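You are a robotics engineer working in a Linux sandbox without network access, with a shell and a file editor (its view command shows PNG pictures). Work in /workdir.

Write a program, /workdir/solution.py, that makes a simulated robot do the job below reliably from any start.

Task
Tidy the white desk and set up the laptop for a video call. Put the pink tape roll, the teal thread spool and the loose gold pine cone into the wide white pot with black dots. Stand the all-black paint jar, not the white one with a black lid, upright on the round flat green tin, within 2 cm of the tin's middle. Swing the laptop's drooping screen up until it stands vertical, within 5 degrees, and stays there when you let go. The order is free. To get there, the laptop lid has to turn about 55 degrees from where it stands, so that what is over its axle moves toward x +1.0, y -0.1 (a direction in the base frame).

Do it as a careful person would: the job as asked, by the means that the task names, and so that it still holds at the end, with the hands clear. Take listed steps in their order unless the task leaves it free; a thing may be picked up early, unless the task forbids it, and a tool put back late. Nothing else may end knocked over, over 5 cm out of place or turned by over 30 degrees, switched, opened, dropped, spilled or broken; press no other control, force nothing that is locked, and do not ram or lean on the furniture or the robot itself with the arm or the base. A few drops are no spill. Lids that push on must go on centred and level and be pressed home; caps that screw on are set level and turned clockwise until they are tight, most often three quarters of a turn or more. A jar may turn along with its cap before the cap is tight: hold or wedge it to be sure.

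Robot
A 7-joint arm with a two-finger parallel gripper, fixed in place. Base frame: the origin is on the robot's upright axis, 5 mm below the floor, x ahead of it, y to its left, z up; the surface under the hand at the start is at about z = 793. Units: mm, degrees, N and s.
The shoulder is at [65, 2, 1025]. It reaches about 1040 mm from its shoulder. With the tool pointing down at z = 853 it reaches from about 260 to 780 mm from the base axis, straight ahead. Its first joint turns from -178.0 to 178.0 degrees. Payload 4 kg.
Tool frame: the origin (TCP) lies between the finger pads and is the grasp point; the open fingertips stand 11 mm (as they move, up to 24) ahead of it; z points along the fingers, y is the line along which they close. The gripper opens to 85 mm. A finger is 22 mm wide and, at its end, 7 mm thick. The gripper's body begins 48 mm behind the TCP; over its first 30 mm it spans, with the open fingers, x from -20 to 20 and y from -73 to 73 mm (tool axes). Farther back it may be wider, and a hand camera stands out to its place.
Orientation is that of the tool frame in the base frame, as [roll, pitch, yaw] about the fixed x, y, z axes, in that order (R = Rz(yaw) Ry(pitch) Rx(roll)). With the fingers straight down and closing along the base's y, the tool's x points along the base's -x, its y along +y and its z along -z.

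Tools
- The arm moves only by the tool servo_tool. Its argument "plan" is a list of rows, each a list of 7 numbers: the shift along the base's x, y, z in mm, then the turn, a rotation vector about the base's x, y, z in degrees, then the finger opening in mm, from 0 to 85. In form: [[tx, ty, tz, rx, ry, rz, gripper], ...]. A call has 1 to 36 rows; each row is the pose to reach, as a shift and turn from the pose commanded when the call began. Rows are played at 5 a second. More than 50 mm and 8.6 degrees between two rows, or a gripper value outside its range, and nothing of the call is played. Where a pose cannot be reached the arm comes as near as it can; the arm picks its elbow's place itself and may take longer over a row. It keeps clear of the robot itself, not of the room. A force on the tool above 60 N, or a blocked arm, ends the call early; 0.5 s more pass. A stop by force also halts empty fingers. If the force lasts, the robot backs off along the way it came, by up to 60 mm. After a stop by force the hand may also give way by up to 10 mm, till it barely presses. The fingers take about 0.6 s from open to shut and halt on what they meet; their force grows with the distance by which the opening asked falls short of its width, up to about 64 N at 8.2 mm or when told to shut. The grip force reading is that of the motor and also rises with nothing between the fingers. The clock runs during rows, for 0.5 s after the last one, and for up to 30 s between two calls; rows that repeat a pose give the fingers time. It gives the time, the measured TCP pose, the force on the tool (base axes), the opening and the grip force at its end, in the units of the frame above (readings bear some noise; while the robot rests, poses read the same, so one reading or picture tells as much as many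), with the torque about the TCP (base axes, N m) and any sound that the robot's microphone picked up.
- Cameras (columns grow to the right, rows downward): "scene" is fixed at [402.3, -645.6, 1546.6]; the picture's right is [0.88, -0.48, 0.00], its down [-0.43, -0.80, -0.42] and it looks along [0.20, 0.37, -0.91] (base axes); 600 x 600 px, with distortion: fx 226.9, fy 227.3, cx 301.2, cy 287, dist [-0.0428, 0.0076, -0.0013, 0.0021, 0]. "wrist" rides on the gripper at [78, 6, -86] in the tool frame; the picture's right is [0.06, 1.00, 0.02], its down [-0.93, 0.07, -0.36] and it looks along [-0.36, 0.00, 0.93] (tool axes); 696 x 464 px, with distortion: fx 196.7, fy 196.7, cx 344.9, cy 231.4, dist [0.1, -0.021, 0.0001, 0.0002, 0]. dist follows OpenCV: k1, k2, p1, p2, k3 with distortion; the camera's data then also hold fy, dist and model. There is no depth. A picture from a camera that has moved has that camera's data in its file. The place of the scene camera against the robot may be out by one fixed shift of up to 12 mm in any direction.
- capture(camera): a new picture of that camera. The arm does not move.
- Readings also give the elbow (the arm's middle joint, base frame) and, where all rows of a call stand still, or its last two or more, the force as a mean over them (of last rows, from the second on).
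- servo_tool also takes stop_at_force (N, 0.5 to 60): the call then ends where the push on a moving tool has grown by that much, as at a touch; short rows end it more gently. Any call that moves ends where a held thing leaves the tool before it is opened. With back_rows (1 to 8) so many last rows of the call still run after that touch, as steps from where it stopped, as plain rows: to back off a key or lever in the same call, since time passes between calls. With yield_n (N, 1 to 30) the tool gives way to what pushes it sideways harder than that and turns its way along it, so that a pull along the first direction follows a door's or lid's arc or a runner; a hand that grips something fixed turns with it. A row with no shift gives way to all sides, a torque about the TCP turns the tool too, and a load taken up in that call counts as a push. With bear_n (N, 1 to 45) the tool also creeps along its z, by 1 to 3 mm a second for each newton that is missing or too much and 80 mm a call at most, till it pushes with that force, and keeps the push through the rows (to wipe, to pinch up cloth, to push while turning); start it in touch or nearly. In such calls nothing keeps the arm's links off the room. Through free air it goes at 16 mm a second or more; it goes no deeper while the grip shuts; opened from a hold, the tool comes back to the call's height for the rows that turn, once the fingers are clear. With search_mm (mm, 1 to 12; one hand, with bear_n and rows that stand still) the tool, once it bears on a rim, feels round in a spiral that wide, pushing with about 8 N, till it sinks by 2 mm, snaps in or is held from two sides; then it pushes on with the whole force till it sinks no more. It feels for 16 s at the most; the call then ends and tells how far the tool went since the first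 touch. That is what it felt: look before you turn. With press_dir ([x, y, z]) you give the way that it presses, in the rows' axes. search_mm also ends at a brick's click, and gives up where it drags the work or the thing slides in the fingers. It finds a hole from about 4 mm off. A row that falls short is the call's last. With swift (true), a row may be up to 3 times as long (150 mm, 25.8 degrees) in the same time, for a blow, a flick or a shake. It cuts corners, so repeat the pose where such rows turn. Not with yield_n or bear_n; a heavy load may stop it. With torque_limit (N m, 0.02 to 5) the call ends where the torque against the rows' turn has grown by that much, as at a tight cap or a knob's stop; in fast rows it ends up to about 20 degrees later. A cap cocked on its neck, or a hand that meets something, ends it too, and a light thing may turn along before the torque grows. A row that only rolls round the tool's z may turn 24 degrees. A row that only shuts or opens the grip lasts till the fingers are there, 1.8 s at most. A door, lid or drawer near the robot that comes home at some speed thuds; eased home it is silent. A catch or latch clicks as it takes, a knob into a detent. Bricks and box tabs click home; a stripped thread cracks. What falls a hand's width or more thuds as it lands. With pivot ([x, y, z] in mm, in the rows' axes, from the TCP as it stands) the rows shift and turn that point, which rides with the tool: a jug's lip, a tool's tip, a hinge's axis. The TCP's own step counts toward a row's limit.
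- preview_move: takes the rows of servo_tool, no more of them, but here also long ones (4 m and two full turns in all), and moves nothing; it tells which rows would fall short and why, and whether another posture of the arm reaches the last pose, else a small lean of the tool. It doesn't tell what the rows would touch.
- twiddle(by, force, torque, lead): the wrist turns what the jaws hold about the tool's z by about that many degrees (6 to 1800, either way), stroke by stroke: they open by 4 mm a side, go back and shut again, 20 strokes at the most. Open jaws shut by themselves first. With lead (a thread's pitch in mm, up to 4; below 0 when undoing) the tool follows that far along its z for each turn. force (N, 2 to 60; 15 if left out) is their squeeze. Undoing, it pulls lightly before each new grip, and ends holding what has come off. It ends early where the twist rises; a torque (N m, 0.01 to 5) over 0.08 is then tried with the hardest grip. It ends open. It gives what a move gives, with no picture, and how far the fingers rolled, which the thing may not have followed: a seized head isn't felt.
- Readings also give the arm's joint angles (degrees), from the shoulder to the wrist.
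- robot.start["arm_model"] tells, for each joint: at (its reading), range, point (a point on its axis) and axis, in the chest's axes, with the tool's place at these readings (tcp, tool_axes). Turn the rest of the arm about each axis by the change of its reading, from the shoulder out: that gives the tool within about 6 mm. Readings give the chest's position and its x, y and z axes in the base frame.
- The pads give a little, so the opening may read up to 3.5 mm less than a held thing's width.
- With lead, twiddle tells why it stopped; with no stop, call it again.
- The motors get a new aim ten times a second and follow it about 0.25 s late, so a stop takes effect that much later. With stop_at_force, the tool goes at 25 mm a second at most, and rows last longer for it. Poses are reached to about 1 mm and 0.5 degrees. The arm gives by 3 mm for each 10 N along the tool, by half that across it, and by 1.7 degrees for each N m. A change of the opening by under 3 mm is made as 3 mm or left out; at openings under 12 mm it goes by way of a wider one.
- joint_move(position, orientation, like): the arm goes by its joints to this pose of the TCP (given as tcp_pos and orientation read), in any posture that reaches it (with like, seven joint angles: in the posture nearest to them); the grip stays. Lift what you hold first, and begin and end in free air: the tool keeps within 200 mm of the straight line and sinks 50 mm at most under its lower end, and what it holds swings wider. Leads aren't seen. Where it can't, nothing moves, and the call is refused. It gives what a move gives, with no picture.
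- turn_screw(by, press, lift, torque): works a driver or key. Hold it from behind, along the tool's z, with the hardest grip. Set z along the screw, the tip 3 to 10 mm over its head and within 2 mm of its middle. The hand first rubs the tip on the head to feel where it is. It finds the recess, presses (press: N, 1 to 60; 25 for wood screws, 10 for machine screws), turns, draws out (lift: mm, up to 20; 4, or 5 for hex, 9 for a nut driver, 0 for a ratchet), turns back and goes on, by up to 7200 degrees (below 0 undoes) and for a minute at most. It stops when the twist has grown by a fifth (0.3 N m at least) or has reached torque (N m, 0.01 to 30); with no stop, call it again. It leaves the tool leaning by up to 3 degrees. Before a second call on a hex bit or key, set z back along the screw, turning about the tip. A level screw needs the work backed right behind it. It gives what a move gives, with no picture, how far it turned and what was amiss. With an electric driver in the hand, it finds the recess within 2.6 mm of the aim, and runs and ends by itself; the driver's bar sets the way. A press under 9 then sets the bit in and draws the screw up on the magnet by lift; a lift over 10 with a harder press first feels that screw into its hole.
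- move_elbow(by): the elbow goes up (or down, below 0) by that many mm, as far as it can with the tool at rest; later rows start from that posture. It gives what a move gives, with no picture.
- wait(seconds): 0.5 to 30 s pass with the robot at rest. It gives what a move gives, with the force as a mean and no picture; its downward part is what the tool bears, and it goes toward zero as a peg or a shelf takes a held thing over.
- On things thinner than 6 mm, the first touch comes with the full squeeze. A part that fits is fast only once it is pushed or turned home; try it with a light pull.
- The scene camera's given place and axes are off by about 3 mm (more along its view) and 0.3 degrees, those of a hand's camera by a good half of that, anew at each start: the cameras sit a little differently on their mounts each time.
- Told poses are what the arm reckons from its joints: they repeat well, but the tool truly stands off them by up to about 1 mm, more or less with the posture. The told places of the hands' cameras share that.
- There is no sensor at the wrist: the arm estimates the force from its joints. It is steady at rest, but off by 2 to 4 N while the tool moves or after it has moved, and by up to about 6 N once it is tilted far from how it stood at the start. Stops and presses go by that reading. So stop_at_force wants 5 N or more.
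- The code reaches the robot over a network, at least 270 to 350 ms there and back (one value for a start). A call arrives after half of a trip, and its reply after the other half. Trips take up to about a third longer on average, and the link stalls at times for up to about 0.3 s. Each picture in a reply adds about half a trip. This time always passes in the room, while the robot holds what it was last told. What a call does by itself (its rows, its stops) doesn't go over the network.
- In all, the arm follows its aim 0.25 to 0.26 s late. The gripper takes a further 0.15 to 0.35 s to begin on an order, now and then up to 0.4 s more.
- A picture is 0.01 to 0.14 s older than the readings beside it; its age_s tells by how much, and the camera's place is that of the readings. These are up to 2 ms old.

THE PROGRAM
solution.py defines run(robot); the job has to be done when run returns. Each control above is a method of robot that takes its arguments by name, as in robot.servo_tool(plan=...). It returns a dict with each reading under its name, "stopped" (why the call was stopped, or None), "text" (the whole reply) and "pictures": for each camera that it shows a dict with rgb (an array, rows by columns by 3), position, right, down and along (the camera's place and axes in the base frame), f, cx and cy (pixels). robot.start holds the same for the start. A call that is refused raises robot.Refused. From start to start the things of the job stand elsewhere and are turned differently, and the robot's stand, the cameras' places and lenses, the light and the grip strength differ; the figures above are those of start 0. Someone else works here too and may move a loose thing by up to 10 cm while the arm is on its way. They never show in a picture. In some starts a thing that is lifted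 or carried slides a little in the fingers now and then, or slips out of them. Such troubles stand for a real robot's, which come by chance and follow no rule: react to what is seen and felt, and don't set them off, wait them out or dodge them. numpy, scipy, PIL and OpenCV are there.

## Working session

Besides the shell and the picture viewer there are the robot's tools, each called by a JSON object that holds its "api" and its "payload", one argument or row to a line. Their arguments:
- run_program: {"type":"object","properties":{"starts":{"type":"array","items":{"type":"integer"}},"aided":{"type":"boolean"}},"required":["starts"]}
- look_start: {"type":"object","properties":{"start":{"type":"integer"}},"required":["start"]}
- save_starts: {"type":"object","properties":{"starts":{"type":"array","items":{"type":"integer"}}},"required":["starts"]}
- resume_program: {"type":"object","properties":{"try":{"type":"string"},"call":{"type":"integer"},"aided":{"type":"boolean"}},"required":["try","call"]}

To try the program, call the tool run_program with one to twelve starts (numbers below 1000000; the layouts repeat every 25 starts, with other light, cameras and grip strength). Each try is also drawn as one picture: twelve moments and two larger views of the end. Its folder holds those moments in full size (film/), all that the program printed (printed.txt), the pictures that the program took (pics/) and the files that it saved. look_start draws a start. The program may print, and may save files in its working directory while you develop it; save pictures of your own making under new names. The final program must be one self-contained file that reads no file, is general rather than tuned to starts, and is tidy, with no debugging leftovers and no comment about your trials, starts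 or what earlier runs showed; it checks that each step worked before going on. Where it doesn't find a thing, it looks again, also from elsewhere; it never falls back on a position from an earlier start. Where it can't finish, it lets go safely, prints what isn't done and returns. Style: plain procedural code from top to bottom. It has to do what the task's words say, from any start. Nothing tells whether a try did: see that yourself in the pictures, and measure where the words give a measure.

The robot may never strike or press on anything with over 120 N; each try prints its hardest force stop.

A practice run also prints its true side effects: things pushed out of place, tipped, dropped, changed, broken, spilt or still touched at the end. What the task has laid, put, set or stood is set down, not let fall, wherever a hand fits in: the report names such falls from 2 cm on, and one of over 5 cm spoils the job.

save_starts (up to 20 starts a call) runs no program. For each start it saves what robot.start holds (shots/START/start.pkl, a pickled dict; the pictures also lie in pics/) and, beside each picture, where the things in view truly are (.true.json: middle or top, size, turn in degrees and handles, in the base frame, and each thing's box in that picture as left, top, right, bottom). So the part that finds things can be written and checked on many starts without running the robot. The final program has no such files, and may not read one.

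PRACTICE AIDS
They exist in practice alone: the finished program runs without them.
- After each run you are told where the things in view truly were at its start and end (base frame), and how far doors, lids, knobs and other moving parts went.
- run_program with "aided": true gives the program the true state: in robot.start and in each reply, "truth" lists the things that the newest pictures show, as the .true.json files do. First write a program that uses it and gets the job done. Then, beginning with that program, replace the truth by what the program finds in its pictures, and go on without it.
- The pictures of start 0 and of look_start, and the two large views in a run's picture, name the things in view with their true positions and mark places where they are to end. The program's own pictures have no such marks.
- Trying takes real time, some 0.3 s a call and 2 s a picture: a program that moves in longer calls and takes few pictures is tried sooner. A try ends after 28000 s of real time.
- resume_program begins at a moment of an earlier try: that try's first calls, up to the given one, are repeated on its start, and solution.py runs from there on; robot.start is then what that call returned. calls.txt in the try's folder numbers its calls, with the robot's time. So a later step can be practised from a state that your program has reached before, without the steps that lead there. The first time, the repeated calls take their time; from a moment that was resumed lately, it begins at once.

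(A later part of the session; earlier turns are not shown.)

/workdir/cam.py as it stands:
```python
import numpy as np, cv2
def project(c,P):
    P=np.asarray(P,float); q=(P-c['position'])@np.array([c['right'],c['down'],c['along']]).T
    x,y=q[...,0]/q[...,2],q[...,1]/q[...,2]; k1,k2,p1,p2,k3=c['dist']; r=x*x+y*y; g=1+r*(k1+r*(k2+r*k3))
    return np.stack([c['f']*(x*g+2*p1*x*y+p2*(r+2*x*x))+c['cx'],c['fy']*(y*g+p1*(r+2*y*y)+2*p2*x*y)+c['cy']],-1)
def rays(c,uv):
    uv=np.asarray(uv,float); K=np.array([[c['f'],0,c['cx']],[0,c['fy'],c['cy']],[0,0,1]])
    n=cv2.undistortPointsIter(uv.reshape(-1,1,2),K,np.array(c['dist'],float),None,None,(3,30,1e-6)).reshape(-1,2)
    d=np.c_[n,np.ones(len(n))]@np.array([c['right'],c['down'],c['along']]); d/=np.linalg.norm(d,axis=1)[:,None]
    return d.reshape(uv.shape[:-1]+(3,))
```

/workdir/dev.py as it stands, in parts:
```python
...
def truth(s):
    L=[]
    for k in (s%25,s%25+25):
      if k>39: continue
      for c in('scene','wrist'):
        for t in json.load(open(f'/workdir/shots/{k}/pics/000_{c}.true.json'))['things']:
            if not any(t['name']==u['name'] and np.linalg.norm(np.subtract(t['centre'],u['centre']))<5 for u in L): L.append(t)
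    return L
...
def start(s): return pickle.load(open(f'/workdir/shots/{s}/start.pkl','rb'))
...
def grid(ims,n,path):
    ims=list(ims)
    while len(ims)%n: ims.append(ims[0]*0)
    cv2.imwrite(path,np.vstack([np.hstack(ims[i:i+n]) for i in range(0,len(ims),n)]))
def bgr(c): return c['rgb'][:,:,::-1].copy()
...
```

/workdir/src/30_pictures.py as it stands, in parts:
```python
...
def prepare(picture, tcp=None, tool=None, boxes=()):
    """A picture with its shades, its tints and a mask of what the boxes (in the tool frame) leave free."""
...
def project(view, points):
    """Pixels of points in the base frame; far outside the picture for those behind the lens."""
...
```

```bash
cd /workdir && cat src/70_lid.py src/80_handling.py src/90_main.py
```

```text
# ---------------------------------------------------------------- raising the screen

def by_lid(laptop, angle, radius, before):
    """The point this far from the hinge and this far before the screen, for a lid at this angle."""
    local = np.array([-radius * cos(angle) - before * sin(angle), 0, radius * sin(angle) - before * cos(angle)])
    return laptop["hinge"] + local @ laptop["axes"]


def laptop_shift(job):
    """How far the laptop has slid, in desk axes."""
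    return job["home"]["axes"] @ (by_lid(job["laptop"], 0, 140, 0) - by_lid(job["home"], 0, 140, 0))


def push_lid(job, goal):
    """Pushes the top of the lid along its arc with the fingertips; gives whether a light push was enough."""
    laptop, radius = job["laptop"], LID[1] * job["scale"] - 14
    angle, tool = laptop["angle"], hand(laptop["yaw"] + 15, 60)
    tip = tool @ [11, 0, fingertips(0)]
    job["gap"] = 0
    travel(job, by_lid(laptop, angle, radius + 60, 16) - tip, tool)
    follow(job, [(by_lid(laptop, angle, radius + out, before) - tip, tool)
                 for out, before in ((40, 22), (20, 22), (0, 19), (0, 14))])
    stopped = follow(job, [(by_lid(laptop, step, radius, 3.5) - tip, tool) for step in np.linspace(angle - 1, goal, 12)],
                     stop_at_force=9)
    job["push"] = job["reply"]["ft_force"]
    back, _, height = laptop["axes"] @ (job["tcp"] + tip - laptop["hinge"])
    follow(job, [(by_lid(laptop, atan2(height, -back), radius + out, before) - tip, tool)
                 for out, before in ((0, 5), (0, 10), (0, 16), (0, 22), (20, 24), (40, 24), (60, 24), (80, 24))])
    return not stopped


def lever_pitch(angle, foot, clearance=0):
    """The hand's pitch at which the camera's housing is this clear of the lid, with the fingertips on the base."""
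    length, offset = 182, 80.6
    return angle + asin((foot * sin(angle) - clearance) / np.hypot(length, offset)) - atan2(offset, length)


def lever_pose(tips, direction, pitch, twist, lean=0):
    tool = turn(level(direction + 90), pitch - 90) @ turn(level(direction), lean) @ hand(direction + twist)
    return tips - fingertips(0) * tool[:, 2], tool


def lever(job, way, direction, swing, pull):
    """Holds the laptop's base down with the fingertips and swings the hand up about them, which lifts the lid."""
    job["gap"] = 0
    travel(job, *way[0], slack=5)
    if follow(job, way[1:]):
        raise RuntimeError("the hand met something on its way under the lid")
    press = {"bear_n": 44, "press_dir": [0, 0, -1]}
    play(job, [0 * UP] * 8, **press)
    rows = np.arange(1, 37)[:, None]
    play(job, -level(direction) * np.interp(rows, [0, 8, 28, 36], [0, pull, pull, 0.6 * pull]),
         level(direction + 90) * np.interp(rows, [0, 26, 28, 36], [0, swing, swing, swing - 14]),
         pivot=(fingertips(0) * job["tool"][:, 2]).tolist(), **press)
    play(job, 7 * rows[:6] * UP)
    move(job, job["tcp"] + 60 * UP - 70 * level(direction), pace=20)


def lever_from_front(job, twist, clearance, last_pitch):
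    """Levers a low lid from the palm rest; the hand slides in under the lid's edge."""
    laptop, scale = job["laptop"], job["scale"]
    foot = laptop["hinge"] + np.array([-172 * scale, 100 * scale, 0]) @ laptop["axes"]
    direction = bearing(foot)
    back = -level(direction) / cos(direction - laptop["yaw"])
    edge = LID[1] * scale * level(laptop["angle"]) - [172 * scale, 11, 0]
    pitch, depth = atan2(edge[1], edge[0]) - asin(clearance / norm(edge)), np.sqrt(norm(edge) ** 2 - clearance ** 2)
    way = []
    for part in np.linspace(0, 1, 16):
        now = 88 + (pitch - 88) * part ** 1.5
        out, height, _ = edge + level(now - 90) * (clearance + 15 * (1 - part ** 2)) - level(now) * depth * part
        way.append(lever_pose(foot + back * out + UP * (11 + max(height, 0)), direction, now, twist))
    lever(job, way, direction, last_pitch - pitch, 8)
    move(job, job["tcp"] + 150 * UP - 20 * level(direction))


def lever_from_side(job, lag):
    """Levers a steep lid from the strip left of the keys; gives the foot's place and the hand's last pitch."""
    laptop = job["laptop"]
    for foot in range(90, 70, -5):
        tips = laptop["hinge"] + np.array([-foot, 192 * job["scale"] + 6, 11]) @ laptop["axes"]
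        last_pitch = lever_pitch(89, foot) + lag
        if reachable(*lever_pose(tips - 15 * laptop["axes"][0] - 15 * UP, laptop["yaw"], last_pitch, 50, 18)):
            break
    pitch = lever_pitch(laptop["angle"], foot, 16)
    way = [lever_pose(tips + part * (80 * UP - 120 * laptop["axes"][0]), laptop["yaw"], pitch, 50, 18)
           for part in np.linspace(1, 0, 10)]
    lever(job, way, laptop["yaw"], last_pitch - pitch, 15)
    return foot, last_pitch


def draw_laptop_near(job, distance):
    """Pinches the lid's edge and draws the laptop square, this far nearer than it first stood."""
    laptop, home = job["laptop"], job["home"]
    radius, angle = LID[1] * job["scale"] - 14, laptop["angle"]
    tool = hand(laptop["yaw"], 90 - angle) @ turn(UP, -90)
    job["gap"] = 50
    travel(job, by_lid(laptop, angle, radius + 80, 0), tool, slack=5)
    move(job, by_lid(laptop, angle, radius, 0), tool, pace=15)
    set_gap(job, 2)
    glide(job, by_lid(home, angle, radius, 0) - distance * home["axes"][0], turn(UP, home["yaw"] - laptop["yaw"]) @ tool, 6)
    set_gap(job, 50)
    move(job, job["tcp"] - 70 * job["tool"][:, 2], pace=20)


def check_lid(job):
    measure_laptop(job, look_over(job, "high right", "high left"))
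    return job["laptop"]["angle"]


def raise_screen(job):
    """Pushes the lid up in stages. A hinge so stiff that the laptop would slide or tip is levered instead."""
    angle, lag, drawn = job["laptop"]["angle"], 3, False
    for _ in range(14):
        if angle > 87:
            return
        if not job["stiff"]:
            job["stiff"] = not push_lid(job, angle + 8 if angle < 79 else 90)
            angle = check_lid(job)
            job["stiff"] |= laptop_shift(job)[0] > 10
        elif angle > 58 and laptop_shift(job)[0] > -20 and not drawn:
            draw_laptop_near(job, 32)
            angle, drawn = check_lid(job), True
        elif laptop_shift(job)[0] > 38:
            raise RuntimeError("the laptop would slide out of its place")
        elif angle < 40:
            reach, foot = np.hypot(208, 38), 172 * job["scale"]
            lever_from_front(job, 130, 60, acos(((LID[1] * job["scale"]) ** 2 - reach ** 2 - foot ** 2) / (2 * reach * foot)) - 7.3)
            angle = check_lid(job)
        elif angle < 58:
            last_pitch = lever_pitch(64, 172 * job["scale"]) + 7
            lever_from_front(job, 50, 91, last_pitch)
            angle = check_lid(job)
            lag = 1.6 * (last_pitch - lever_pitch(angle, 172 * job["scale"]))
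        else:
            foot, last_pitch = lever_from_side(job, np.clip(lag, 0, 16))
            angle = check_lid(job)
            lag = last_pitch - lever_pitch(angle, foot)

# ---------------------------------------------------------------- choosing the hand's pose

def hand_points(job, gap):
    """Points on the outside of fingers, wrist and camera, in the tool frame."""
    tips = fingertips(gap)
    x, side, z = lattice([-1, 0, 1], [-1, 1], np.arange(tips, -95, -4)).T
    width = np.interp(z, [-95, -72, tips - 55, tips - 37, tips], [45, 64 + gap / 9, gap / 2 + 33, gap / 2 + 15, gap / 2 + 7])
    fingers = np.column_stack([x * np.where(z > tips - 37, 11, 14), side * width, z])
    angle, z = lattice(range(0, 360, 20), range(-80, -200, -20)).T
    return np.vstack([fingers, 42 * level(angle) + z[:, None] * UP, job["camera"] + lattice([-16, 3, 22], [-16, 0, 16], [4, -32])])


def clearance(job, points, without):
    """The least distance from these points to the laptop and the known things."""
    laptop, scale = job["laptop"], job["scale"]
    local = (points - laptop["hinge"]) @ laptop["axes"].T
    distances = []
    for angle, under in ((0, HINGE_HEIGHT), (laptop["angle"], 5)):
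        turned = local @ turn([0, 1, 0], angle)
        distances.append(norm(turned - np.clip(turned, [-BASE[1] * scale, -BASE[2] * scale, -under], [0, BASE[2] * scale, 0])))
    for kind, thing in job["things"].items():
        if kind not in without:
            height, radius = size(job, kind)
            along = (points - thing["middle"]) @ thing["axis"]
            across = norm(points - thing["middle"] - along[:, None] * thing["axis"])
            distances.append(np.maximum(across - radius - 2, np.abs(along) - height / 2))
    return np.min(distances)


def choose_hand(job, point, gap, headings, without):
    """The way to hold the hand at a point that is clearest of things and of the crowded back of the desk.

    Gives its cost and its tool axes."""
    best, body = (np.inf, None), hand_points(job, gap)
    for heading, tilt in lattice(headings, [0] if job["held"] else [0, 15]):
        tool = hand(heading, tilt)
        if reachable(point, tool):
            points = point + body @ tool.T
            cost = (max(0, 22 - clearance(job, points, without)) ** 2 / 4 + tilt
                    + 0.2 * max(0, np.max((points - on_desk(job, [-230, 0, 0])) @ job["home"]["axes"][0]))
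                    + 0.03 * abs(wrap(heading - bearing(point))))
            best = min(best, (cost, tool), key=lambda choice: choice[0])
    return best


def plan_grasp(job, kind):
    """How to take a thing: the cost, the tool axes, the TCP's height over the thing's foot and the opening."""
    thing, (height, radius) = job["things"][kind], size(job, kind)
    if thing["axis"][2]:
        foot, headings = thing["middle"] - UP * height / 2, range(0, 360, 10)
        tips = {"tape": 2, "spool": height - 26, "cone": 10, "jar": height - 50}[kind]
    else:
        foot, headings = thing["middle"] - UP * radius, atan2(thing["axis"][1], thing["axis"][0]) + np.array([0, 180])
        tips = radius - 11
    hang, gap = tips + fingertips(2 * radius), min(2 * radius + (24 if kind == "cone" else 20), OPEN)
    cost, tool = choose_hand(job, foot + UP * hang, gap, headings, [kind])
    return {"cost": cost, "tool": tool, "level": foot[2] + hang, "hang": hang, "gap": gap, "kind": kind}


def plan_pot(job):
    """How to bring the held thing lowest onto a free spot in the pot: tool axes, and the TCP from the pot's middle."""
    scale, pot = job["scale"], job["things"]["pot"]["middle"]
    rim, radius = size(job, "pot")[0] / 2, size(job, job["held"]["kind"])[1]
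    sole = radius * level(np.arange(0, 360, 30)) + UP * job["held"]["hang"]
    body = np.vstack([sole, hand_points(job, job["reply"]["finger_gap"] + 9)])
    best = (np.inf, None, None)
    for heading, tilt, ahead in lattice(bearing(pot) + np.arange(-60, 61, 15), range(0, 36, 5), range(-40, 41, 4)):
        tool = hand(heading, tilt)
        points = ahead * level(heading) + body @ tool.T
        wall = np.interp(norm(points[:, :2]) + 4, np.array([POT_FLOOR_RADIUS, POT_MOUTH_RADIUS, POT_MOUTH_RADIUS + 8]) * scale,
                         [POT_FLOOR * scale - rim, rim, rim + 8])
        offset = ahead * level(heading) + UP * np.max(wall - points[:, 2])
        foot = offset + tool[:, 2] * job["held"]["hang"]
        cost = (foot[2] + 0.1 * tilt + 0.05 * abs(heading - bearing(pot) + 15)
                + sum(max(0, radius + other + 6 - norm((foot - place)[:2])) for place, other in job["filled"]))
        if cost < best[0] and reachable(pot + offset, tool) and reachable(pot + offset + 2 * rim * UP, tool):
            best = (cost, tool, offset)
    if best[1] is None:
        raise RuntimeError("the pot is out of reach")
    return best[1:]


# ---------------------------------------------------------------- handling things

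def at_level(point, height):
    return np.array([point[0], point[1], height])


def holding(job):
    return job["reply"]["grip_force"] > 8 and job["reply"]["finger_gap"] > job["gap"] + 1


def pick_up(job, kind):
    """Takes a thing from above, after a last look at it from close by."""
    grasp = plan_grasp(job, kind)
    tool, radius = grasp["tool"], size(job, kind)[1]
    if tool is None:
        raise RuntimeError(f"the {kind} is out of reach")
    retreat = tool[:, 2] / tool[2, 2] * max(job["desk"] + 125 - grasp["level"], 75)
    hover = at_level(job["things"][kind]["middle"], grasp["level"]) + retreat
    travel(job, hover + 100 * UP, tool)
    move(job, hover, tool)
    look_closely(job, kind)
    point = at_level(job["things"][kind]["middle"], grasp["level"])
    job["gap"] = grasp["gap"]
    move(job, point + retreat, tool)
    if grasp["hang"] < fingertips(2 * radius) + 6:
        if not 1.5 < feel(job, point - 16 * UP) < 21:
            raise RuntimeError(f"the fingers didn't find the ground beside the {kind}")
        move(job, at_level(point, job["tcp"][2] - fingertips(job["gap"]) + grasp["hang"]), tool, pace=3)
    elif feel(job, point) > 4:
        raise RuntimeError(f"the fingers met something over the {kind}")
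    for gap in np.arange(2 * radius - 6, radius, -4):
        set_gap(job, gap)
        if job["reply"]["grip_force"] > 35:
            break
    if not holding(job):
        raise RuntimeError(f"the fingers missed the {kind}")
    job["held"] = dict(grasp, point=job["tcp"])
    move(job, job["tcp"] + 30 * unit(retreat), pace=15)


def set_down(job, point):
    """Lowers the held thing until it stands, about at this place of the TCP, and lets go."""
    feel(job, point - 10 * UP)
    job["held"] = None
    set_gap(job, job["reply"]["finger_gap"] + 18)
    move(job, job["tcp"] + 80 * UP, pace=20)


def put_in_pot(job, kind):
    pick_up(job, kind)
    tool, offset = plan_pot(job)
    hang, height = job["held"]["hang"], job["desk"] + job["held"]["hang"] + size(job, "pot")[0] + 25
    move(job, at_level(job["tcp"], height - 30), pace=25)
    move(job, at_level(by_lid(job["laptop"], 0, BASE[1] * job["scale"] - 50, 0), height - 20), hand(job["home"]["yaw"] - 30), pace=30)
    move(job, at_level(job["things"]["pot"]["middle"] + offset, height), tool, pace=30)
    look_closely(job, "pot")
    pot = job["things"]["pot"]["middle"]
    for tries_left in (2, 1, 0):
        move(job, at_level(pot + offset, height), tool, pace=20)
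        short = feel(job, pot + offset)
        if kind != "tape" or short > 25:
            job["filled"].append((offset + hang * tool[:, 2], size(job, kind)[1]))
        if short < 25 or not tries_left or not holding(job):
            break
        move(job, at_level(job["tcp"], height), pace=20)
        tool, offset = plan_pot(job)
    if job["tcp"][2] > height - 60:
        raise RuntimeError(f"the {kind} didn't go into the pot")
    if short > 2:
        move(job, job["tcp"] + 5 * UP)
    job["held"] = None
    job["potted"].add(kind)
    set_gap(job, job["reply"]["finger_gap"] + 9)
    move(job, at_level(job["tcp"], height + 40), pace=15)


def stand_jar_on_tin(job):
    pick_up(job, "jar")
    rise = UP * (size(job, "tin")[0] / 2 + job["held"]["hang"])
    point = job["things"]["tin"]["middle"] + rise
    tool = choose_hand(job, point, OPEN, range(0, 360, 10), ["jar", "tin"])[1]
    move(job, at_level(job["tcp"], point[2] + 40), pace=20)
    move(job, point + 40 * UP - 25 * tool[:, 0], tool, pace=20)
    look_closely(job, "tin")
    point = job["things"]["tin"]["middle"] + rise
    move(job, point + 25 * UP, tool, pace=10)
    set_down(job, point)
    move(job, job["tcp"] + 80 * UP)


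def let_go(job):
    """Puts back what the hand still holds and lifts the hand clear."""
    held = job["held"]
    if held and holding(job):
        height = max(job["tcp"][2], job["desk"] + 160 + held["hang"])
        move(job, at_level(job["tcp"], height), pace=20)
        move(job, at_level(held["point"], height), held["tool"], pace=30)
        set_down(job, held["point"])
    job["held"] = None
    set_gap(job, job["reply"]["finger_gap"] + 8)
    move(job, at_level(job["tcp"], max(job["tcp"][2], job["desk"] + 230)), pace=20)

# ---------------------------------------------------------------- the job

def open_steps(job):
    """The steps that the last survey shows to be undone."""
    things = job["things"]
    steps = ["screen"] if abs(job["laptop"]["angle"] - 90) > 4 else []
    steps += [kind for kind in SMALL_THINGS if kind in things or kind not in job["potted"]]
    on_tin = "jar" in things and "tin" in things and norm((things["jar"]["middle"] - things["tin"]["middle"])[:2]) < 14
    return steps if on_tin and things["jar"]["axis"][2] else steps + ["jar"]


def effort(job, step):
    """What speaks against doing this step next; infinite if it can't be done."""
    if job["tries"].count(step) >= 4:
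        return np.inf
    if step == "screen":
        return 0
    if not {step, "tin" if step == "jar" else "pot"} <= set(job["things"]):
        return np.inf
    return plan_grasp(job, step)["cost"] + 30 * CARRIED_THINGS.index(step) + 20 * job["tries"].count(step)


def run(robot):
    job = {"robot": robot, "gap": OPEN, "held": None, "stiff": False,
           "things": {}, "potted": set(), "filled": [], "tries": []}
    note(job, robot.start)
    camera = robot.start["pictures"]["wrist"]
    job["camera"], along = (camera["position"] - job["tcp"]) @ job["tool"], camera["along"] @ job["tool"]
    job["squint"] = (atan2(along[0], along[2]) + atan2(0.92 * camera["cy"], camera["fy"]) - 33) / 2
    find_laptop(job)
    steps = ["screen"]
    for _ in range(16):
        step = min(steps, key=lambda step: effort(job, step))
        if effort(job, step) == np.inf:
            break
        job["tries"].append(step)
        try:
            if step == "screen":
                raise_screen(job)
            elif step == "jar":
                stand_jar_on_tin(job)
            else:
                put_in_pot(job, step)
        except (RuntimeError, robot.Refused) as trouble:
            print(f"Trouble with the {step}: {trouble}")
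            let_go(job)
        survey(job)
        steps = open_steps(job)
        if not steps:
            break
    print("Not done: " + ", ".join(steps) if steps else "All done.")
```

```bash
cd /workdir && cat dbg.py lib.py smoke.py build.sh; ls; ls runs
```

```text
# ======== debug layer
import pickle as _pk, sys as _sys, traceback as _tb
np.set_printoptions(suppress=True, precision=1, linewidth=200)
_D = {"views": [], "T": [], "log": open("log.txt", "w"), "calls": 0}
_N = {'tape':'paper tape roll','spool':'thread spool','cone':'pine cone','jar':'chalk paint pot','white jar':'chalk paint pot','tin':'wax tin','pot':'polka dot pot'}
def _log(*a, show=False):
    print(*a, file=_D["log"], flush=True)
    if show: print(*a)
def _i(v): return np.round(v).astype(int).tolist()
def _true(kind, near):
    L = [t for t in _D["T"] if t["name"] == _N[kind]]
    return min(L[::-1][:6], key=lambda t: norm(np.array(t["centre"]) - near) // 60) if L else None
def _wrap(name, after):
    f = globals()[name]
    def g(*a, **k):
        r = f(*a, **k); after(r, *a, **k); return r
    globals()[name] = g
class _Robot:
    def __init__(s, r): s.r = r; s.start = r.start; s.Refused = r.Refused
    def __getattr__(s, n):
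        def call(**k):
            _D["calls"] += 1
            who = "<".join(f.name for f in _tb.extract_stack()[-2::-1] if f.name not in ("g", "play", "<listcomp>", "follow", "glide", "look_from", "look_over", "raise_screen")).split("<run")[0]
            try: r = getattr(s.r, n)(**k)
            except s.Refused as e: _D["calls"] -= 1; _log("   REFUSED", n, who, str(e)[:150]); raise
            T = [t for t in r.get("truth") or [] if isinstance(t, dict)]
            _D["T"] += T; _D["last"] = T
            if "tcp_pos" in r: _log("  ", _D["calls"], n[0], who, "t%.0f" % r["t"], _i(r["tcp_pos"]), _i(r["ft_force"]), r["finger_gap"], r["grip_force"], _i(r["joint angles"]), (r["stopped"] or "")[:70], r.get("sound", ""))
            if r.get("stopped") and "as was asked" not in r["stopped"]: print("STOP", _D["calls"], who, r["stopped"][:70])
            return r
        return call
def _prep(v, picture, tcp=None, tool=None, boxes=()):
    p = dict(picture); p["rgb"] = cv2.imencode(".png", np.ascontiguousarray(p["rgb"]))[1]; v["n"] = len(_D["views"])
    j = _D["job"]; _D["views"].append(dict(picture=p, tcp=tcp, tool=tool, boxes=boxes, truth=_D.get("last"), call=_D["calls"], job=_pk.loads(_pk.dumps({k: x for k, x in j.items() if k not in ("robot", "reply")})), who=[f.name for f in _tb.extract_stack()]))
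def _note(r, job, reply): _D["job"] = job
def _lap(r, job, *a):
    L = [t for t in _D["T"] if t["name"] == "laptop lid"]; l = job["laptop"]
    s = "lid %.1f %s" % (l["angle"], _i(laptop_shift(job)[:2]))
    if "push" in job: s += " F%.0f" % norm(np.array(job.pop("push")))
    _D.setdefault("lids", []).append(_D.pop("stroke", "") + s[3:])
    if L: s += " err %.1f %s" % (l["angle"] - L[-1]["now"], _i(l["hinge"] - L[-1]["pivot"]))
    _log(s)
def _err(kind, m):
    t = _true(kind, m); return "" if t is None else "err %s tilt %s" % (_i(m - t["centre"]), t["tilt"])
def _spot(r, job, views, kind, *a, **k):
    _log("spot", kind, [v["n"] for v in views], "%.2f" % r["score"], *((_i(r["middle"]), r["axis"].round(1), _err(kind, r["middle"])) if "middle" in r else ()))
def _rings(r, job, views, kind, *a): _log("rings", kind, [v["n"] for v in views], "%.2f" % r, _i(job["things"][kind]["middle"]), _err(kind, job["things"][kind]["middle"]))
_wrap("prepare", _prep); _wrap("note", _note); _wrap("measure_laptop", _lap); _wrap("take_as_home", _lap); _wrap("spot", _spot); _wrap("fit_rings", _rings)
_wrap("plan_grasp", lambda r, job, kind: _log("grasp", kind, "%.0f" % r["cost"]))
_wrap("plan_pot", lambda r, job: _log("pot plan", _i(lean_and_heading(job["things"]["pot"]["middle"], r[0])), _i(r[1])))
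for _n, _c in (("push_lid", "p"), ("lever_from_front", "F"), ("lever_from_side", "S"), ("draw_laptop_near", "D")):
    _wrap(_n, lambda r, *a, _c=_c, **k: _D.update(stroke=_c))
_run = run
def run(robot):
    try: _run(_Robot(robot))
    finally:
        print(";".join(x for x in _D.get("lids", []) if x[0] != " ").replace(", ", ","), _D["job"]["tries"])
        _pk.dump(_D["views"], open("dump.pkl", "wb"))
import glob
for _f in sorted(glob.glob('/workdir/src/*.py')): exec(compile(open(_f).read(),_f,'exec'))
import dev,pickle,time
from dev import grid,bgr
np.set_printoptions(suppress=True,precision=1,linewidth=200)
def load(s,keys=None):
    V=dev.views(s); c=V['start']; st=dev.start(s%25); R0=Rotation.from_euler('xyz',st['orientation'],degrees=True).as_matrix()
    A0=np.array([c['right'],c['down'],c['along']])@R0; e0=np.array([79,0,-83.])
    out={'truth':V['truth']}
    for k,c in V.items():
        if k=='truth' or (keys and k not in keys and k!='first'): continue
        if k=='scene': out[k]=prepare(c); continue
        R=np.array([c['right'],c['down'],c['along']]).T@A0; out[k]=prepare(c,c['position']-R@e0,R,[[(-22,-80,-90),(22,80,-40)],[(-15,33,-45),(15,64,14)],[(-15,-64,-45),(15,-33,14)]])
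    return out
def true_lap(V,k='first'):
    lid=V[k].get('lid') or [t for t in V['truth'] if t['name']=='laptop lid'][0]; lap=[t for t in V['truth'] if t['name']=='laptop'][0]
    return np.array([*lid['pivot'],atan2(-lid['axis'][0],lid['axis'][1]),lap['size'][0]/420,lid['now']])
def draw(view,pts,col=(0,0,255),im=None,z=2):
    if im is None: im=cv2.resize(np.uint8(np.clip(bgr(view)*(200/np.percentile(view['rgb'],95)),0,255)),None,fx=z,fy=z,interpolation=cv2.INTER_CUBIC)
    for u,v in project(view,pts): cv2.circle(im,(int(round(((u+.5)*z-.5)*4)),int(round(((v+.5)*z-.5)*4))),4,col,-1,cv2.LINE_AA,2)
    return im
NAMES={'tape':'paper tape roll','spool':'thread spool','cone':'pine cone','jar':'chalk paint pot','tin':'wax tin','pot':'polka dot pot'}
def true_thing(V,n):
    o=true_lap(V)
    return min([t for t in V['truth'] if t['name']==NAMES[n]],key=lambda t:norm(axes(o[3])@(t['centre']-o[:3])-[-400,400,-70]))
def dump(name):
    return pickle.load(open(sorted(glob.glob(f'/workdir/runs/*{name}/dump.pkl'))[-1],'rb'))
def raw(d): return dict(d['picture'],rgb=cv2.imdecode(d['picture']['rgb'],1))
def view_of(d): return prepare(raw(d),d['tcp'],d['tool'],d['boxes'])
# runs the program against a stand-in robot that replays stored pictures
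from lib import *
import sys
D=dump(sys.argv[1]); P=[raw(d) for d in D]
class R:
    class Refused(Exception): pass
    def __init__(s):
        s.p,s.R,s.g=D[1]['tcp'],D[1]['tool'],85.; s.start=dict(s.rep(),pictures={'scene':P[0],'wrist':P[1]}); s.n=0
    def rep(s,stop=None): return {'tcp_pos':s.p,'orientation':Rotation.from_matrix(s.R).as_euler('xyz',degrees=True),'finger_gap':min(85,s.g+4),'grip_force':40,'ft_force':[0,0,0],'joint angles':list(posture(s.p,s.R)),'stopped':stop,'t':0}
    def servo_tool(s,plan,pivot=(0,0,0),**k):
        a=np.array(plan); d=np.diff(np.vstack([a[0]*0,a]),axis=0); assert len(a)<=36 and norm(d[:,:3]).max()<50 and norm(d[:,3:6]).max()<8.6,d
        if k.get('stop_at_force') and a[-1,2]<0: a[-1,2]+=2
        T=turn(a[-1,3:6],1); s.p=s.p+a[-1,:3]+pivot-T@pivot; s.R=T@s.R; s.g=a[-1,6]
        if not reachable(s.p,s.R): print('unreachable',s.p,posture(s.p,s.R))
        return s.rep()
    def joint_move(s,position,orientation,like): s.p=np.array(position); s.R=Rotation.from_euler('xyz',orientation,degrees=True).as_matrix(); return s.rep()
    def wait(s,seconds): return s.rep()
    def capture(s,camera):
        s.n+=1
        k=s.n if s.n<8 else min(range(len(D)-1,0,-1),key=lambda k:norm(D[k]['tcp']-s.p)//40)
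        return {'pictures':{camera:P[k]}}
_s=spot
def spot(job,views,kind,*a):
    t=time.time(); r=_s(job,views,kind,*a)
    if len(job['tries'])<2: print(kind,r,'%.1fs'%(time.time()-t))
    return r
import lib; lib.spot=spot; _l=lib.look_closely
def lc(job,kind):
    T={k:dict(v) for k,v in job['things'].items()}
    try: _l(job,kind)
    except RuntimeError: pass
    job['things']=T
lib.look_closely=lc; _e=lib.effort; lib.effort=lambda job,step: np.inf if step in job['tries'] else _e(job,step)
t0=time.time(); run(R()); print(time.time()-t0)
#!/bin/bash
# build.sh [extra files]: concatenates src and the extras into solution.py
cd /workdir; python - "$@" <<'P'
import glob,sys
s="\n".join(open(f).read() for f in sorted(glob.glob('src/*.py')))+"".join(open(f).read() for f in sys.argv[1:])
open('solution.py','w').write(s); compile(s,'solution.py','exec'); print(s.count("\n"),'lines')
P
base.py
build.sh
cam.py
dbg.py
dev.py
e22.py
e23.py
e24.py
e25.py
exp_lever.py
kin.py
lib.py
mont.py
pics
runs
shots
smoke.py
solution.py
src
start0
summ.py
summ2.py
t1.py
t10.py
t11.py
t12.py
t13.py
t2.py
t3.py
t4.py
t5.py
t6.py
t7.py
t8.py
t9.py
v
003_start2
004_start26
005_start100
005_start103
006_start100
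006_start110
007_start100
007_start5
007_start8
008_start0
008_start100
008_start25
008_start50
009_start1
009_start10
009_start100
009_start2
009_start25
009_start3
009_start4
009_start6
009_start7
009_start9
010_start25
010_start6
011_start5
012_start0
012_start2
012_start25
013_start10
013_start25
014_start100
014_start5
015_start100
015_start6
016_start100
017_start100
017_start6
018_start100
018_start6
019_start0
020_start100
020_start25
020_start6
021_start100
021_start25
022_start100
022_start25
022_start6
023_start100
023_start25
023_start6
024_start201
024_start203
024_start205
024_start210
025_start204
025_start208
025_start211
025_start215
025_start220
025_start228
026_start204
026_start228
027_start211
027_start228
028_start211
028_start228
```

```bash
cd /workdir && cat dev.py t11.py t12.py t13.py; ls runs/028_start211 runs/028_start211/*/ | head -60; grep -v "^   [0-9]" runs/028_start211/log.txt | head -120
```

```text
import json,pickle,numpy as np,cv2
from cam import *
np.set_printoptions(suppress=True,precision=1,linewidth=200)
def truth(s):
    L=[]
    for k in (s%25,s%25+25):
      if k>39: continue
      for c in('scene','wrist'):
        for t in json.load(open(f'/workdir/shots/{k}/pics/000_{c}.true.json'))['things']:
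            if not any(t['name']==u['name'] and np.linalg.norm(np.subtract(t['centre'],u['centre']))<5 for u in L): L.append(t)
    return L
def frame(L):
    lid=[t for t in L if t['name']=='laptop lid'][0]; tin=[t for t in L if t['name']=='wax tin'][0]
    z=tin['foot_top_z'][0]; pot=[t for t in L if t['name']=='polka dot pot'][0]
    sc=(sum(pot['size'])+sum(tin['size']))/(157+154+132+108*2+48)
    ay=np.array(lid['axis']);ay/=np.linalg.norm(ay); ax=np.cross(ay,[0,0,1]); R=np.array([ax,ay,[0,0,1]])
    o=np.array(lid['pivot']);o[2]=z
    return o,R,sc
def start(s): return pickle.load(open(f'/workdir/shots/{s}/start.pkl','rb'))
def tri(obs):
    A=np.zeros((3,3));b=np.zeros(3);Ls=[]
    for s,uv in obs.items():
        c=start(s)['pictures']['scene'];o,R,sc=frame(truth(s))
        d=R@rays(c,uv);p=R@(c['position']-o)/sc;M=np.eye(3)-np.outer(d,d);A+=M;b+=M@p;Ls.append((M,p))
    x=np.linalg.solve(A,b);return x,np.array([np.linalg.norm(M@(x-p)) for M,p in Ls])
import glob
def views(s): return pickle.load(open(sorted(glob.glob(f'/workdir/runs/*_start{s}/views.pkl'))[-1],'rb'))
def grid(ims,n,path):
    ims=list(ims)
    while len(ims)%n: ims.append(ims[0]*0)
    cv2.imwrite(path,np.vstack([np.hstack(ims[i:i+n]) for i in range(0,len(ims),n)]))
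def bgr(c): return c['rgb'][:,:,::-1].copy()
def pic(path):
    c=json.load(open(path.replace('.png','.json'))); c['rgb']=cv2.imread(path)[:,:,::-1].copy()
    for k in('position','right','down','along'): c[k]=np.array(c[k])
    return c
def plane_view(c,o,ex,ey,xs,ys):
    X,Y=np.meshgrid(xs,ys);P=o+X[...,None]*ex+Y[...,None]*ey;uv=project(c,P).astype(np.float32)
    q=(P-c['position']);ok=(q@c['along'])>0.4*np.linalg.norm(q,axis=-1);uv[~ok]=-1
    return cv2.remap(bgr(c),uv[...,0],uv[...,1],cv2.INTER_CUBIC)
from lib import *
import sys
ims=[]
for n in sys.argv[1:]:
  for k,d in enumerate(dump(n)):
    if 'look_closely' in d['who']:
        im=bgr(raw(d))[:420,100:600].copy(); cv2.putText(im,str(k),(5,20),0,.7,(0,0,255),2); ims.append(cv2.resize(im,None,fx=.8,fy=.8,interpolation=cv2.INTER_AREA))
grid(ims,5,'v/a.png')
from lib import *
import sys
for n in sys.argv[1:]:
  D=dump(n)
  for k,d in enumerate(D):
    job=d['job']
    if 'look_closely' in d['who']:
        kind=('jar' if job['tries'][-1]=='jar' else None) if 'pick_up' in d['who'] else 'pot' if 'put_in_pot' in d['who'] else 'tin'
        if kind is None: continue
        v=view_of(d); t=min([t for t in d['truth'] if t['name']==NAMES[kind]],key=lambda t:norm(t['centre']-job['things'][kind]['middle'])); out=[]
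        for off in ([40,0,0],[0,-30,0],[-25,25,0],[4,4,0]):
            job['things'][kind]['middle']=np.array(t['centre'])+off; out.append('%.2f'%fit_rings(job,[v],kind)); m=job['things'][kind]['middle']
        print(k,kind,*out,m-t['centre'],'%.3f'%job['things'][kind]['growth'])
  job=D[-1]['job']; vs=[view_of(d) for d in D[-5:]]; left=on_desk(job,lattice(range(-470,0,10),range(0,620,10),[0])); tin=np.array([t for t in D[-2]['truth'] if t['name']=='wax tin'][0]['centre'])
  a=spot(job,vs[1:],'tin',left); job['things']['tin']=a; print(a,tin,spot(job,vs[1:],'tin',left[norm(left-tin)>100])['score'],spot(job,vs[1:],'jar',left))
  for k,d in enumerate(D):
    if 'check_lid' in d['who']:
        job=d['job']; v=view_of(d); L=[t for t in d['truth'] if t['name']=='laptop lid'][0]
        l,seen=fit_laptop([v],[[*job["laptop"]["numbers"][:5], angle] for angle in range(30, 101, 5)],[25, 15, 1, 4, 0.003, 8]); print(L['now'],'%.1f'%(l['angle']-L['now']),(l['hinge']-L['pivot'])[:2].round(),'%.2f'%seen,end='; ')
  print()
from lib import *
D=dump('028_start211'); ims=[]
for k in (10,11,14,15):
    d=D[k]; job=d['job']; v=view_of(d); L=[t for t in d['truth'] if t['name']=='laptop lid'][0]
    l,seen=fit_laptop([v],[[*job["laptop"]["numbers"][:5], angle] for angle in range(30, 101, 5)],[25, 15, 1, 4, 0.003, 8])
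    l2,s2=fit_laptop([v],[[*L['pivot'][:2],*job["laptop"]["numbers"][2:5], L['now']]],[25, 15, 1, 4, 0.003, 8]); print(k,l['angle'],seen,l2['angle'],s2)
    o=laptop_outline(l['numbers'],v['eye']); im=draw(v,o[0][o[3]]); o=laptop_outline(l2['numbers'],v['eye']); ims.append(draw(v,o[0][o[3]],(0,255,0),im)[:520,(100 if k%2==0 else 450):][:,:940])
for k in (20,21):
    v=view_of(D[k]); im=bgr(v)*0.7*(0.5+0.5*v['free'][...,None]); im[...,2]+=70*v['tints']['pot']; ims.append(cv2.resize(np.uint8(im),None,fx=2,fy=2)[:520,400:1340])
grid(ims,2,'v/a.png')
runs/028_start211:
calls.txt
dump.pkl
film
film.png
log.txt
pics
printed.txt
solution.py

runs/028_start211/film/:
00_0s.png
01_32s.png
02_63s.png
03_100s.png
04_132s.png
05_170s.png
06_229s.png
07_288s.png
08_360s.png
09_450s.png
10_568s.png
11_705s.png

runs/028_start211/pics/:
000_scene.json
000_scene.png
000_wrist.json
000_wrist.png
001_wrist.json
001_wrist.png
005_wrist.json
005_wrist.png
009_wrist.json
009_wrist.png
012_wrist.json
012_wrist.png
016_wrist.json
016_wrist.png
018_wrist.json
018_wrist.png
021_wrist.json
021_wrist.png
031_wrist.json
031_wrist.png
036_wrist.json
036_wrist.png
050_wrist.json
050_wrist.png
054_wrist.json
054_wrist.png
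068_wrist.json
068_wrist.png
072_wrist.json
072_wrist.png
083_wrist.json
083_wrist.png
087_wrist.json
087_wrist.png
100_wrist.json
lid 35.4 [0, 0] err 0.4 [2, -1, -7]
lid 35.4 [0, 0] err 0.4 [-1, 1, -2]
   REFUSED joint_move take_posture<travel<check_lid it found no way there; nothing moved
lid 38.0 [2, 0] F3 err 0.0 [0, 1, -2]
lid 54.3 [2, 1] err 0.6 [-1, 3, -1]
lid 66.0 [3, 0] err -0.7 [-1, 2, -1]
lid 56.0 [-28, 0] err -8.9 [-1, 3, -1]
lid 65.7 [-26, 0] err -0.7 [-2, 3, -1]
lid 91.2 [-29, -1] err -0.7 [-2, 3, -1]
lid 91.1 [-28, -1] err -0.8 [-2, 3, -1]
spot pot [20, 21] 0.18 [499, -602, 788] [0. 0. 1.] err [13, 20, 1] tilt 0
spot tin [21, 22, 23, 24] 0.81 [577, 230, 749] [0. 0. 1.] err [1, 2, 0] tilt 0
spot jar [21, 22, 23, 24] 0.70 [455, 149, 764] [0. 0. 1.] err [0, 0, 1] tilt 0
spot white jar [21, 22, 23, 24] 0.74 [674, 137, 764] [0. 0. 1.] err [0, 1, 1] tilt 0
spot tape [21, 22, 23, 24] 0.77 [417, 36, 735] [0. 0. 1.] err [1, 2, 1] tilt 0
spot spool [21, 22, 23, 24] 0.48 [488, 51, 755] [0. 0. 1.] err [1, 1, 1] tilt 0
spot cone [21, 22, 23, 24] 0.81 [530, 98, 758] [0. 0. 1.] err [1, 1, 0] tilt 0
grasp jar 0
grasp jar 0
grasp jar 0
rings jar [25] 0.25 [449, 153, 764] err [-10, -51, 1] tilt 0
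lid 91.3 [-29, -1] err -0.6 [-2, 3, -1]
spot pot [26, 27] 0.30 [474, -619, 788] [0. 0. 1.] err [-12, 3, 1] tilt 0
spot tin [27, 28, 29, 30] 0.81 [577, 230, 749] [0. 0. 1.] err [1, 2, 0] tilt 0
spot jar [27, 28, 29, 30] 0.74 [460, 204, 764] [0. 0. 1.] err [1, 0, 1] tilt 0
spot white jar [27, 28, 29, 30] 0.74 [675, 137, 764] [0. 0. 1.] err [1, 1, 1] tilt 0
spot tape [27, 28, 29, 30] 0.77 [417, 36, 735] [0. 0. 1.] err [1, 2, 1] tilt 0
spot spool [27, 28, 29, 30] 0.47 [488, 51, 755] [0. 0. 1.] err [1, 1, 1] tilt 0
spot cone [27, 28, 29, 30] 0.81 [530, 98, 758] [0. 0. 1.] err [1, 1, 0] tilt 0
grasp tape 0
grasp spool 6
grasp cone 6
grasp jar 0
grasp tape 0
grasp tape 0
spot tape [31] 0.83 [416, 36, 735] [0. 0. 1.] err [0, 2, 1] tilt 0
pot plan [-19, -6, -71] [6, -19, 18]
rings pot [32] 0.47 [486, -624, 788] err [0, -2, 1] tilt 0
lid 92.1 [-28, -2] err 0.2 [-2, 3, -1]
spot pot [33, 34] 0.13 [506, -602, 788] [0. 0. 1.] err [20, 20, 1] tilt 0
spot tin [34, 35, 36, 37] 0.81 [577, 230, 749] [0. 0. 1.] err [1, 2, 0] tilt 0
spot jar [34, 35, 36, 37] 0.75 [460, 204, 764] [0. 0. 1.] err [1, 0, 1] tilt 0
spot white jar [34, 35, 36, 37] 0.73 [674, 137, 764] [0. 0. 1.] err [0, 1, 1] tilt 0
spot tape [34, 35, 36, 37] 0.00
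spot tape [33, 34] 0.80 [499, -650, 735] [0. 0. 1.] err [3, -1, -5] tilt 0
spot spool [34, 35, 36, 37] 0.48 [488, 51, 755] [0. 0. 1.] err [1, 1, 1] tilt 0
spot cone [34, 35, 36, 37] 0.81 [530, 98, 758] [0. 0. 1.] err [1, 1, 0] tilt 0
grasp jar 0
grasp jar 0
grasp jar 0
rings jar [38] 0.65 [461, 205, 764] err [2, 1, 1] tilt 0
rings tin [39] 0.78 [576, 226, 749] err [0, -2, 0] tilt 0
lid 91.0 [-29, -1] err -0.9 [-2, 3, -1]
spot pot [40, 41] 0.05 [459, -778, 788] [0. 0. 1.] err [-27, -156, 1] tilt 0
spot tin [41, 42, 43, 44] 0.45 [735, 273, 749] [0. 0. 1.] err [159, 45, 0] tilt 0
spot jar [41, 42, 43, 44] 0.49 [595, 250, 764] [0. 0. 1.] err [15, 24, -43] tilt 0
spot white jar [41, 42, 43, 44] 0.75 [675, 136, 764] [0. 0. 1.] err [1, 0, 1] tilt 0
spot tape [41, 42, 43, 44] 0.00
spot tape [40, 41] 0.80 [499, -650, 735] [0. 0. 1.] err [3, -1, -5] tilt 0
spot spool [41, 42, 43, 44] 0.48 [488, 51, 755] [0. 0. 1.] err [1, 1, 1] tilt 0
spot cone [41, 42, 43, 44] 0.81 [530, 98, 758] [0. 0. 1.] err [1, 1, 0] tilt 0
grasp jar 14
grasp jar 14
grasp jar 14
rings jar [45] 0.23 [595, 244, 764] err [15, 18, -43] tilt 0
lid 92.2 [-29, -2] err 0.3 [-2, 3, 0]
spot pot [46, 47] 0.35 [488, -618, 788] [0. 0. 1.] err [2, 4, 1] tilt 0
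spot tin [47, 48, 49, 50] 0.45 [734, 274, 749] [0. 0. 1.] err [158, 46, 0] tilt 0
spot jar [47, 48, 49, 50] 0.49 [594, 250, 764] [0. 0. 1.] err [14, 24, -43] tilt 0
spot white jar [47, 48, 49, 50] 0.74 [674, 136, 764] [0. 0. 1.] err [0, 0, 1] tilt 0
spot tape [47, 48, 49, 50] 0.00
spot tape [46, 47] 0.80 [499, -649, 735] [0. 0. 1.] err [3, 0, -5] tilt 0
spot spool [47, 48, 49, 50] 0.47 [488, 51, 755] [0. 0. 1.] err [1, 1, 1] tilt 0
spot cone [47, 48, 49, 50] 0.80 [530, 98, 758] [0. 0. 1.] err [1, 1, 0] tilt 0
grasp tape inf
grasp spool 3
grasp cone 6
grasp jar 13
grasp spool 3
grasp spool 3
spot spool [51] 0.57 [485, 50, 755] [0. 0. 1.] err [-2, 0, 1] tilt 0
pot plan [-19, -7, -70] [8, -23, 6]
rings pot [52] 0.54 [488, -623, 788] err [2, -1, 1] tilt 0
lid 91.1 [-28, -1] err -0.8 [-2, 3, -1]
spot pot [53, 54] 0.30 [493, -618, 788] [0. 0. 1.] err [7, 4, 1] tilt 0
spot tin [54, 55, 56, 57] 0.45 [736, 273, 749] [0. 0. 1.] err [160, 45, 0] tilt 0
spot jar [54, 55, 56, 57] 0.49 [595, 250, 764] [0. 0. 1.] err [15, 24, -43] tilt 0
spot white jar [54, 55, 56, 57] 0.74 [675, 137, 764] [0. 0. 1.] err [1, 1, 1] tilt 0
spot tape [54, 55, 56, 57] 0.00
spot tape [53, 54] 0.79 [501, -651, 735] [0. 0. 1.] err [4, -1, -5] tilt 0
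spot spool [54, 55, 56, 57] 0.15 [553, 190, 741] [-0.9  0.5 -0. ] err [105, 802, -5] tilt 90
spot spool [53, 54] 0.11 [552, -467, 741] [0.5 0.9 0. ] err [104, 145, -5] tilt 90
spot cone [54, 55, 56, 57] 0.80 [530, 98, 758] [0. 0. 1.] err [1, 1, 0] tilt 0
grasp tape inf
grasp cone 4
grasp jar 14
grasp cone 4
grasp cone 4
spot cone [58] 0.84 [529, 94, 758] [0. 0. 1.] err [0, -3, 0] tilt 0
pot plan [-5, -30, -10] [24, -4, 24]
rings pot [59] 0.40 [487, -621, 788] err [1, 1, 1] tilt 0
lid 91.1 [-28, -1] err -0.8 [-1, 3, -2]
spot pot [60, 61] 0.24 [474, -622, 788] [0. 0. 1.] err [-12, 0, 1] tilt 0
spot tin [61, 62, 63, 64] 0.44 [735, 273, 749] [0. 0. 1.] err [159, 45, 0] tilt 0
spot jar [61, 62, 63, 64] 0.50 [594, 249, 764] [0. 0. 1.] err [14, 23, -43] tilt 0
spot white jar [61, 62, 63, 64] 0.74 [675, 136, 764] [0. 0. 1.] err [1, 0, 1] tilt 0
spot tape [61, 62, 63, 64] 0.00
spot tape [60, 61] 0.78 [499, -654, 735] [0. 0. 1.] err [3, -2, -5] tilt 0
spot spool [61, 62, 63, 64] 0.15 [554, 189, 741] [-0.9  0.5 -0. ] err [106, 802, -5] tilt 90
spot spool [60, 61] 0.12 [553, -466, 741] [0.5 0.9 0. ] err [105, 147, -5] tilt 90
spot cone [61, 62, 63, 64] 0.26 [559, 324, 749] [1. 0. 0.] err [62, 919, -1] tilt 101
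spot cone [60, 61] 0.24 [511, -607, 758] [0. 0. 1.] err [14, -12, 8] tilt 101
grasp tape inf
grasp jar 13
grasp jar 13
grasp jar 13
rings jar [65] 0.31 [595, 250, 764] err [15, 24, -43] tilt 0
lid 91.3 [-28, -1] err -0.6 [-2, 3, -2]
spot pot [66, 67] 0.25 [474, -625, 788] [0. 0. 1.] err [-12, -3, 1] tilt 0
spot tin [67, 68, 69, 70] 0.43 [735, 273, 749] [0. 0. 1.] err [159, 45, 0] tilt 0
```

View /workdir/start0/pics/000_scene.png

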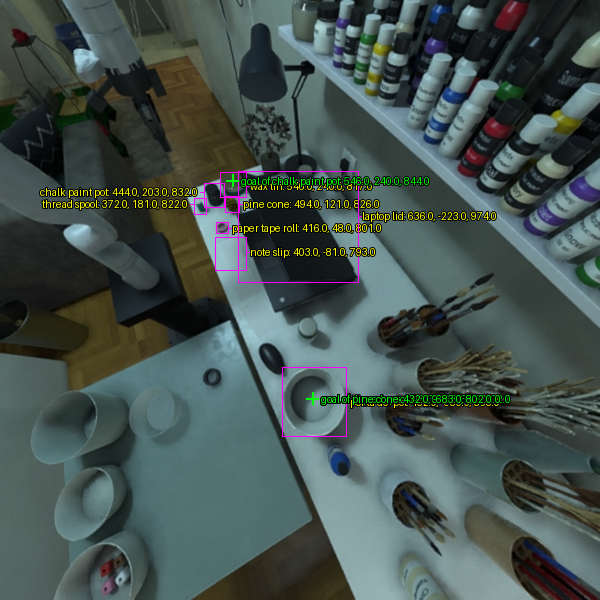

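```bash
cd /workdir && cat > t14.py <<'E'
from lib import *
ims=[]
for s in range(40):
    c=dev.start(s)['pictures']['scene']; v=prepare(c)
    T=[t for t in dev.truth(s) if t['name']=='polka dot pot'][0]
    u=project(v,np.array(T['centre'],float)); print(s,np.round(c['position']),u, end=' | ')
    im=cv2.copyMakeBorder(bgr(c),80,80,80,80,0); x,y=np.clip(u.astype(int),0,599)+80
    im=im[y-80:y+80,x-80:x+80].copy(); im=np.uint8(np.clip(im*(220/max(np.percentile(im,97),1)),0,255)); cv2.putText(im,str(s),(3,12),0,.4,(0,0,255)); ims.append(im)
grid(ims,8,'v/a.png')
E
python t14.py
```

```text
0 [ 402. -646. 1547.] [316.8 397.6] | 1 [ 401.  641. 1483.] [331.5 245.4] | 2 [ 403.  492. 1374.] [403.4 216.5] | 3 [  56.  498. 1379.] [362.7 172.2] | 4 [ 403. -645. 1558.] [342.5 414.5] | 5 [ 403.  493. 1563.] [367.2 192. ] | 6 [ 404.  491. 1378.] [416.8 245.1] | 7 [ 401.  492. 1369.] [316.6 201.8] | 8 [ 404.  493. 1384.] [395.3 199.7] | 9 [ 404.  493. 1399.] [399.4 196.6] | 10 [  55.  491. 1452.] [335.2 295.6] | 11 [ 224. -644. 1485.] [395.3 413.2] | 12 [ 403. -495. 1533.] [357.3 420.7] | 13 [ 224. -645. 1558.] [381.7 403.4] | 14 [ 404. -645. 1553.] [347.1 415.8] | 15 [ 403.  493. 1492.] [339.8 210. ] | 16 [ 403.  642. 1557.] [377.6 191.2] | 17 [  57. -646. 1561.] [406.6 392.9] | 18 [ 404.  494. 1548.] [461.8 223.5] | 19 [ 226. -646. 1522.] [367.8 416. ] | 20 [ 227.  493. 1298.] [441.4 271. ] | 21 [ 224. -645. 1524.] [419.7 410.4] | 22 [ 402. -645. 1522.] [357.5 422.9] | 23 [ 225. -644. 1478.] [389.6 427.7] | 24 [ 404.  492. 1327.] [371.1 251.8] | 25 [ 224. -497. 1547.] [395.6 381.9] | 26 [ 400.  641. 1482.] [300.  226.8] | 27 [ 403.  491. 1374.] [377.2 237. ] | 28 [ 402. -490. 1542.] [404.7 403. ] | 29 [ 400. -496. 1556.] [354.6 445.1] | 30 [ 225.  492. 1405.] [382.8 203.1] | 31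 [ 401.  490. 1378.] [336.2 221.8] | 32 [ 403.  491. 1370.] [392.7 244.1] | 33 [ 402. -644. 1543.] [350.8 399.1] | 34 [ 402. -644. 1558.] [347.7 408.2] | 35 [ 224. -497. 1448.] [379.2 397.8] | 36 [  58. -644. 1327.] [411.  398.1] | 37 [ 403. -496. 1533.] [355.  416.1] | 38 [ 223.  641. 1561.] [324.2 248.8] | 39 [ 224. -644. 1553.] [419.2 387.5] | 
```

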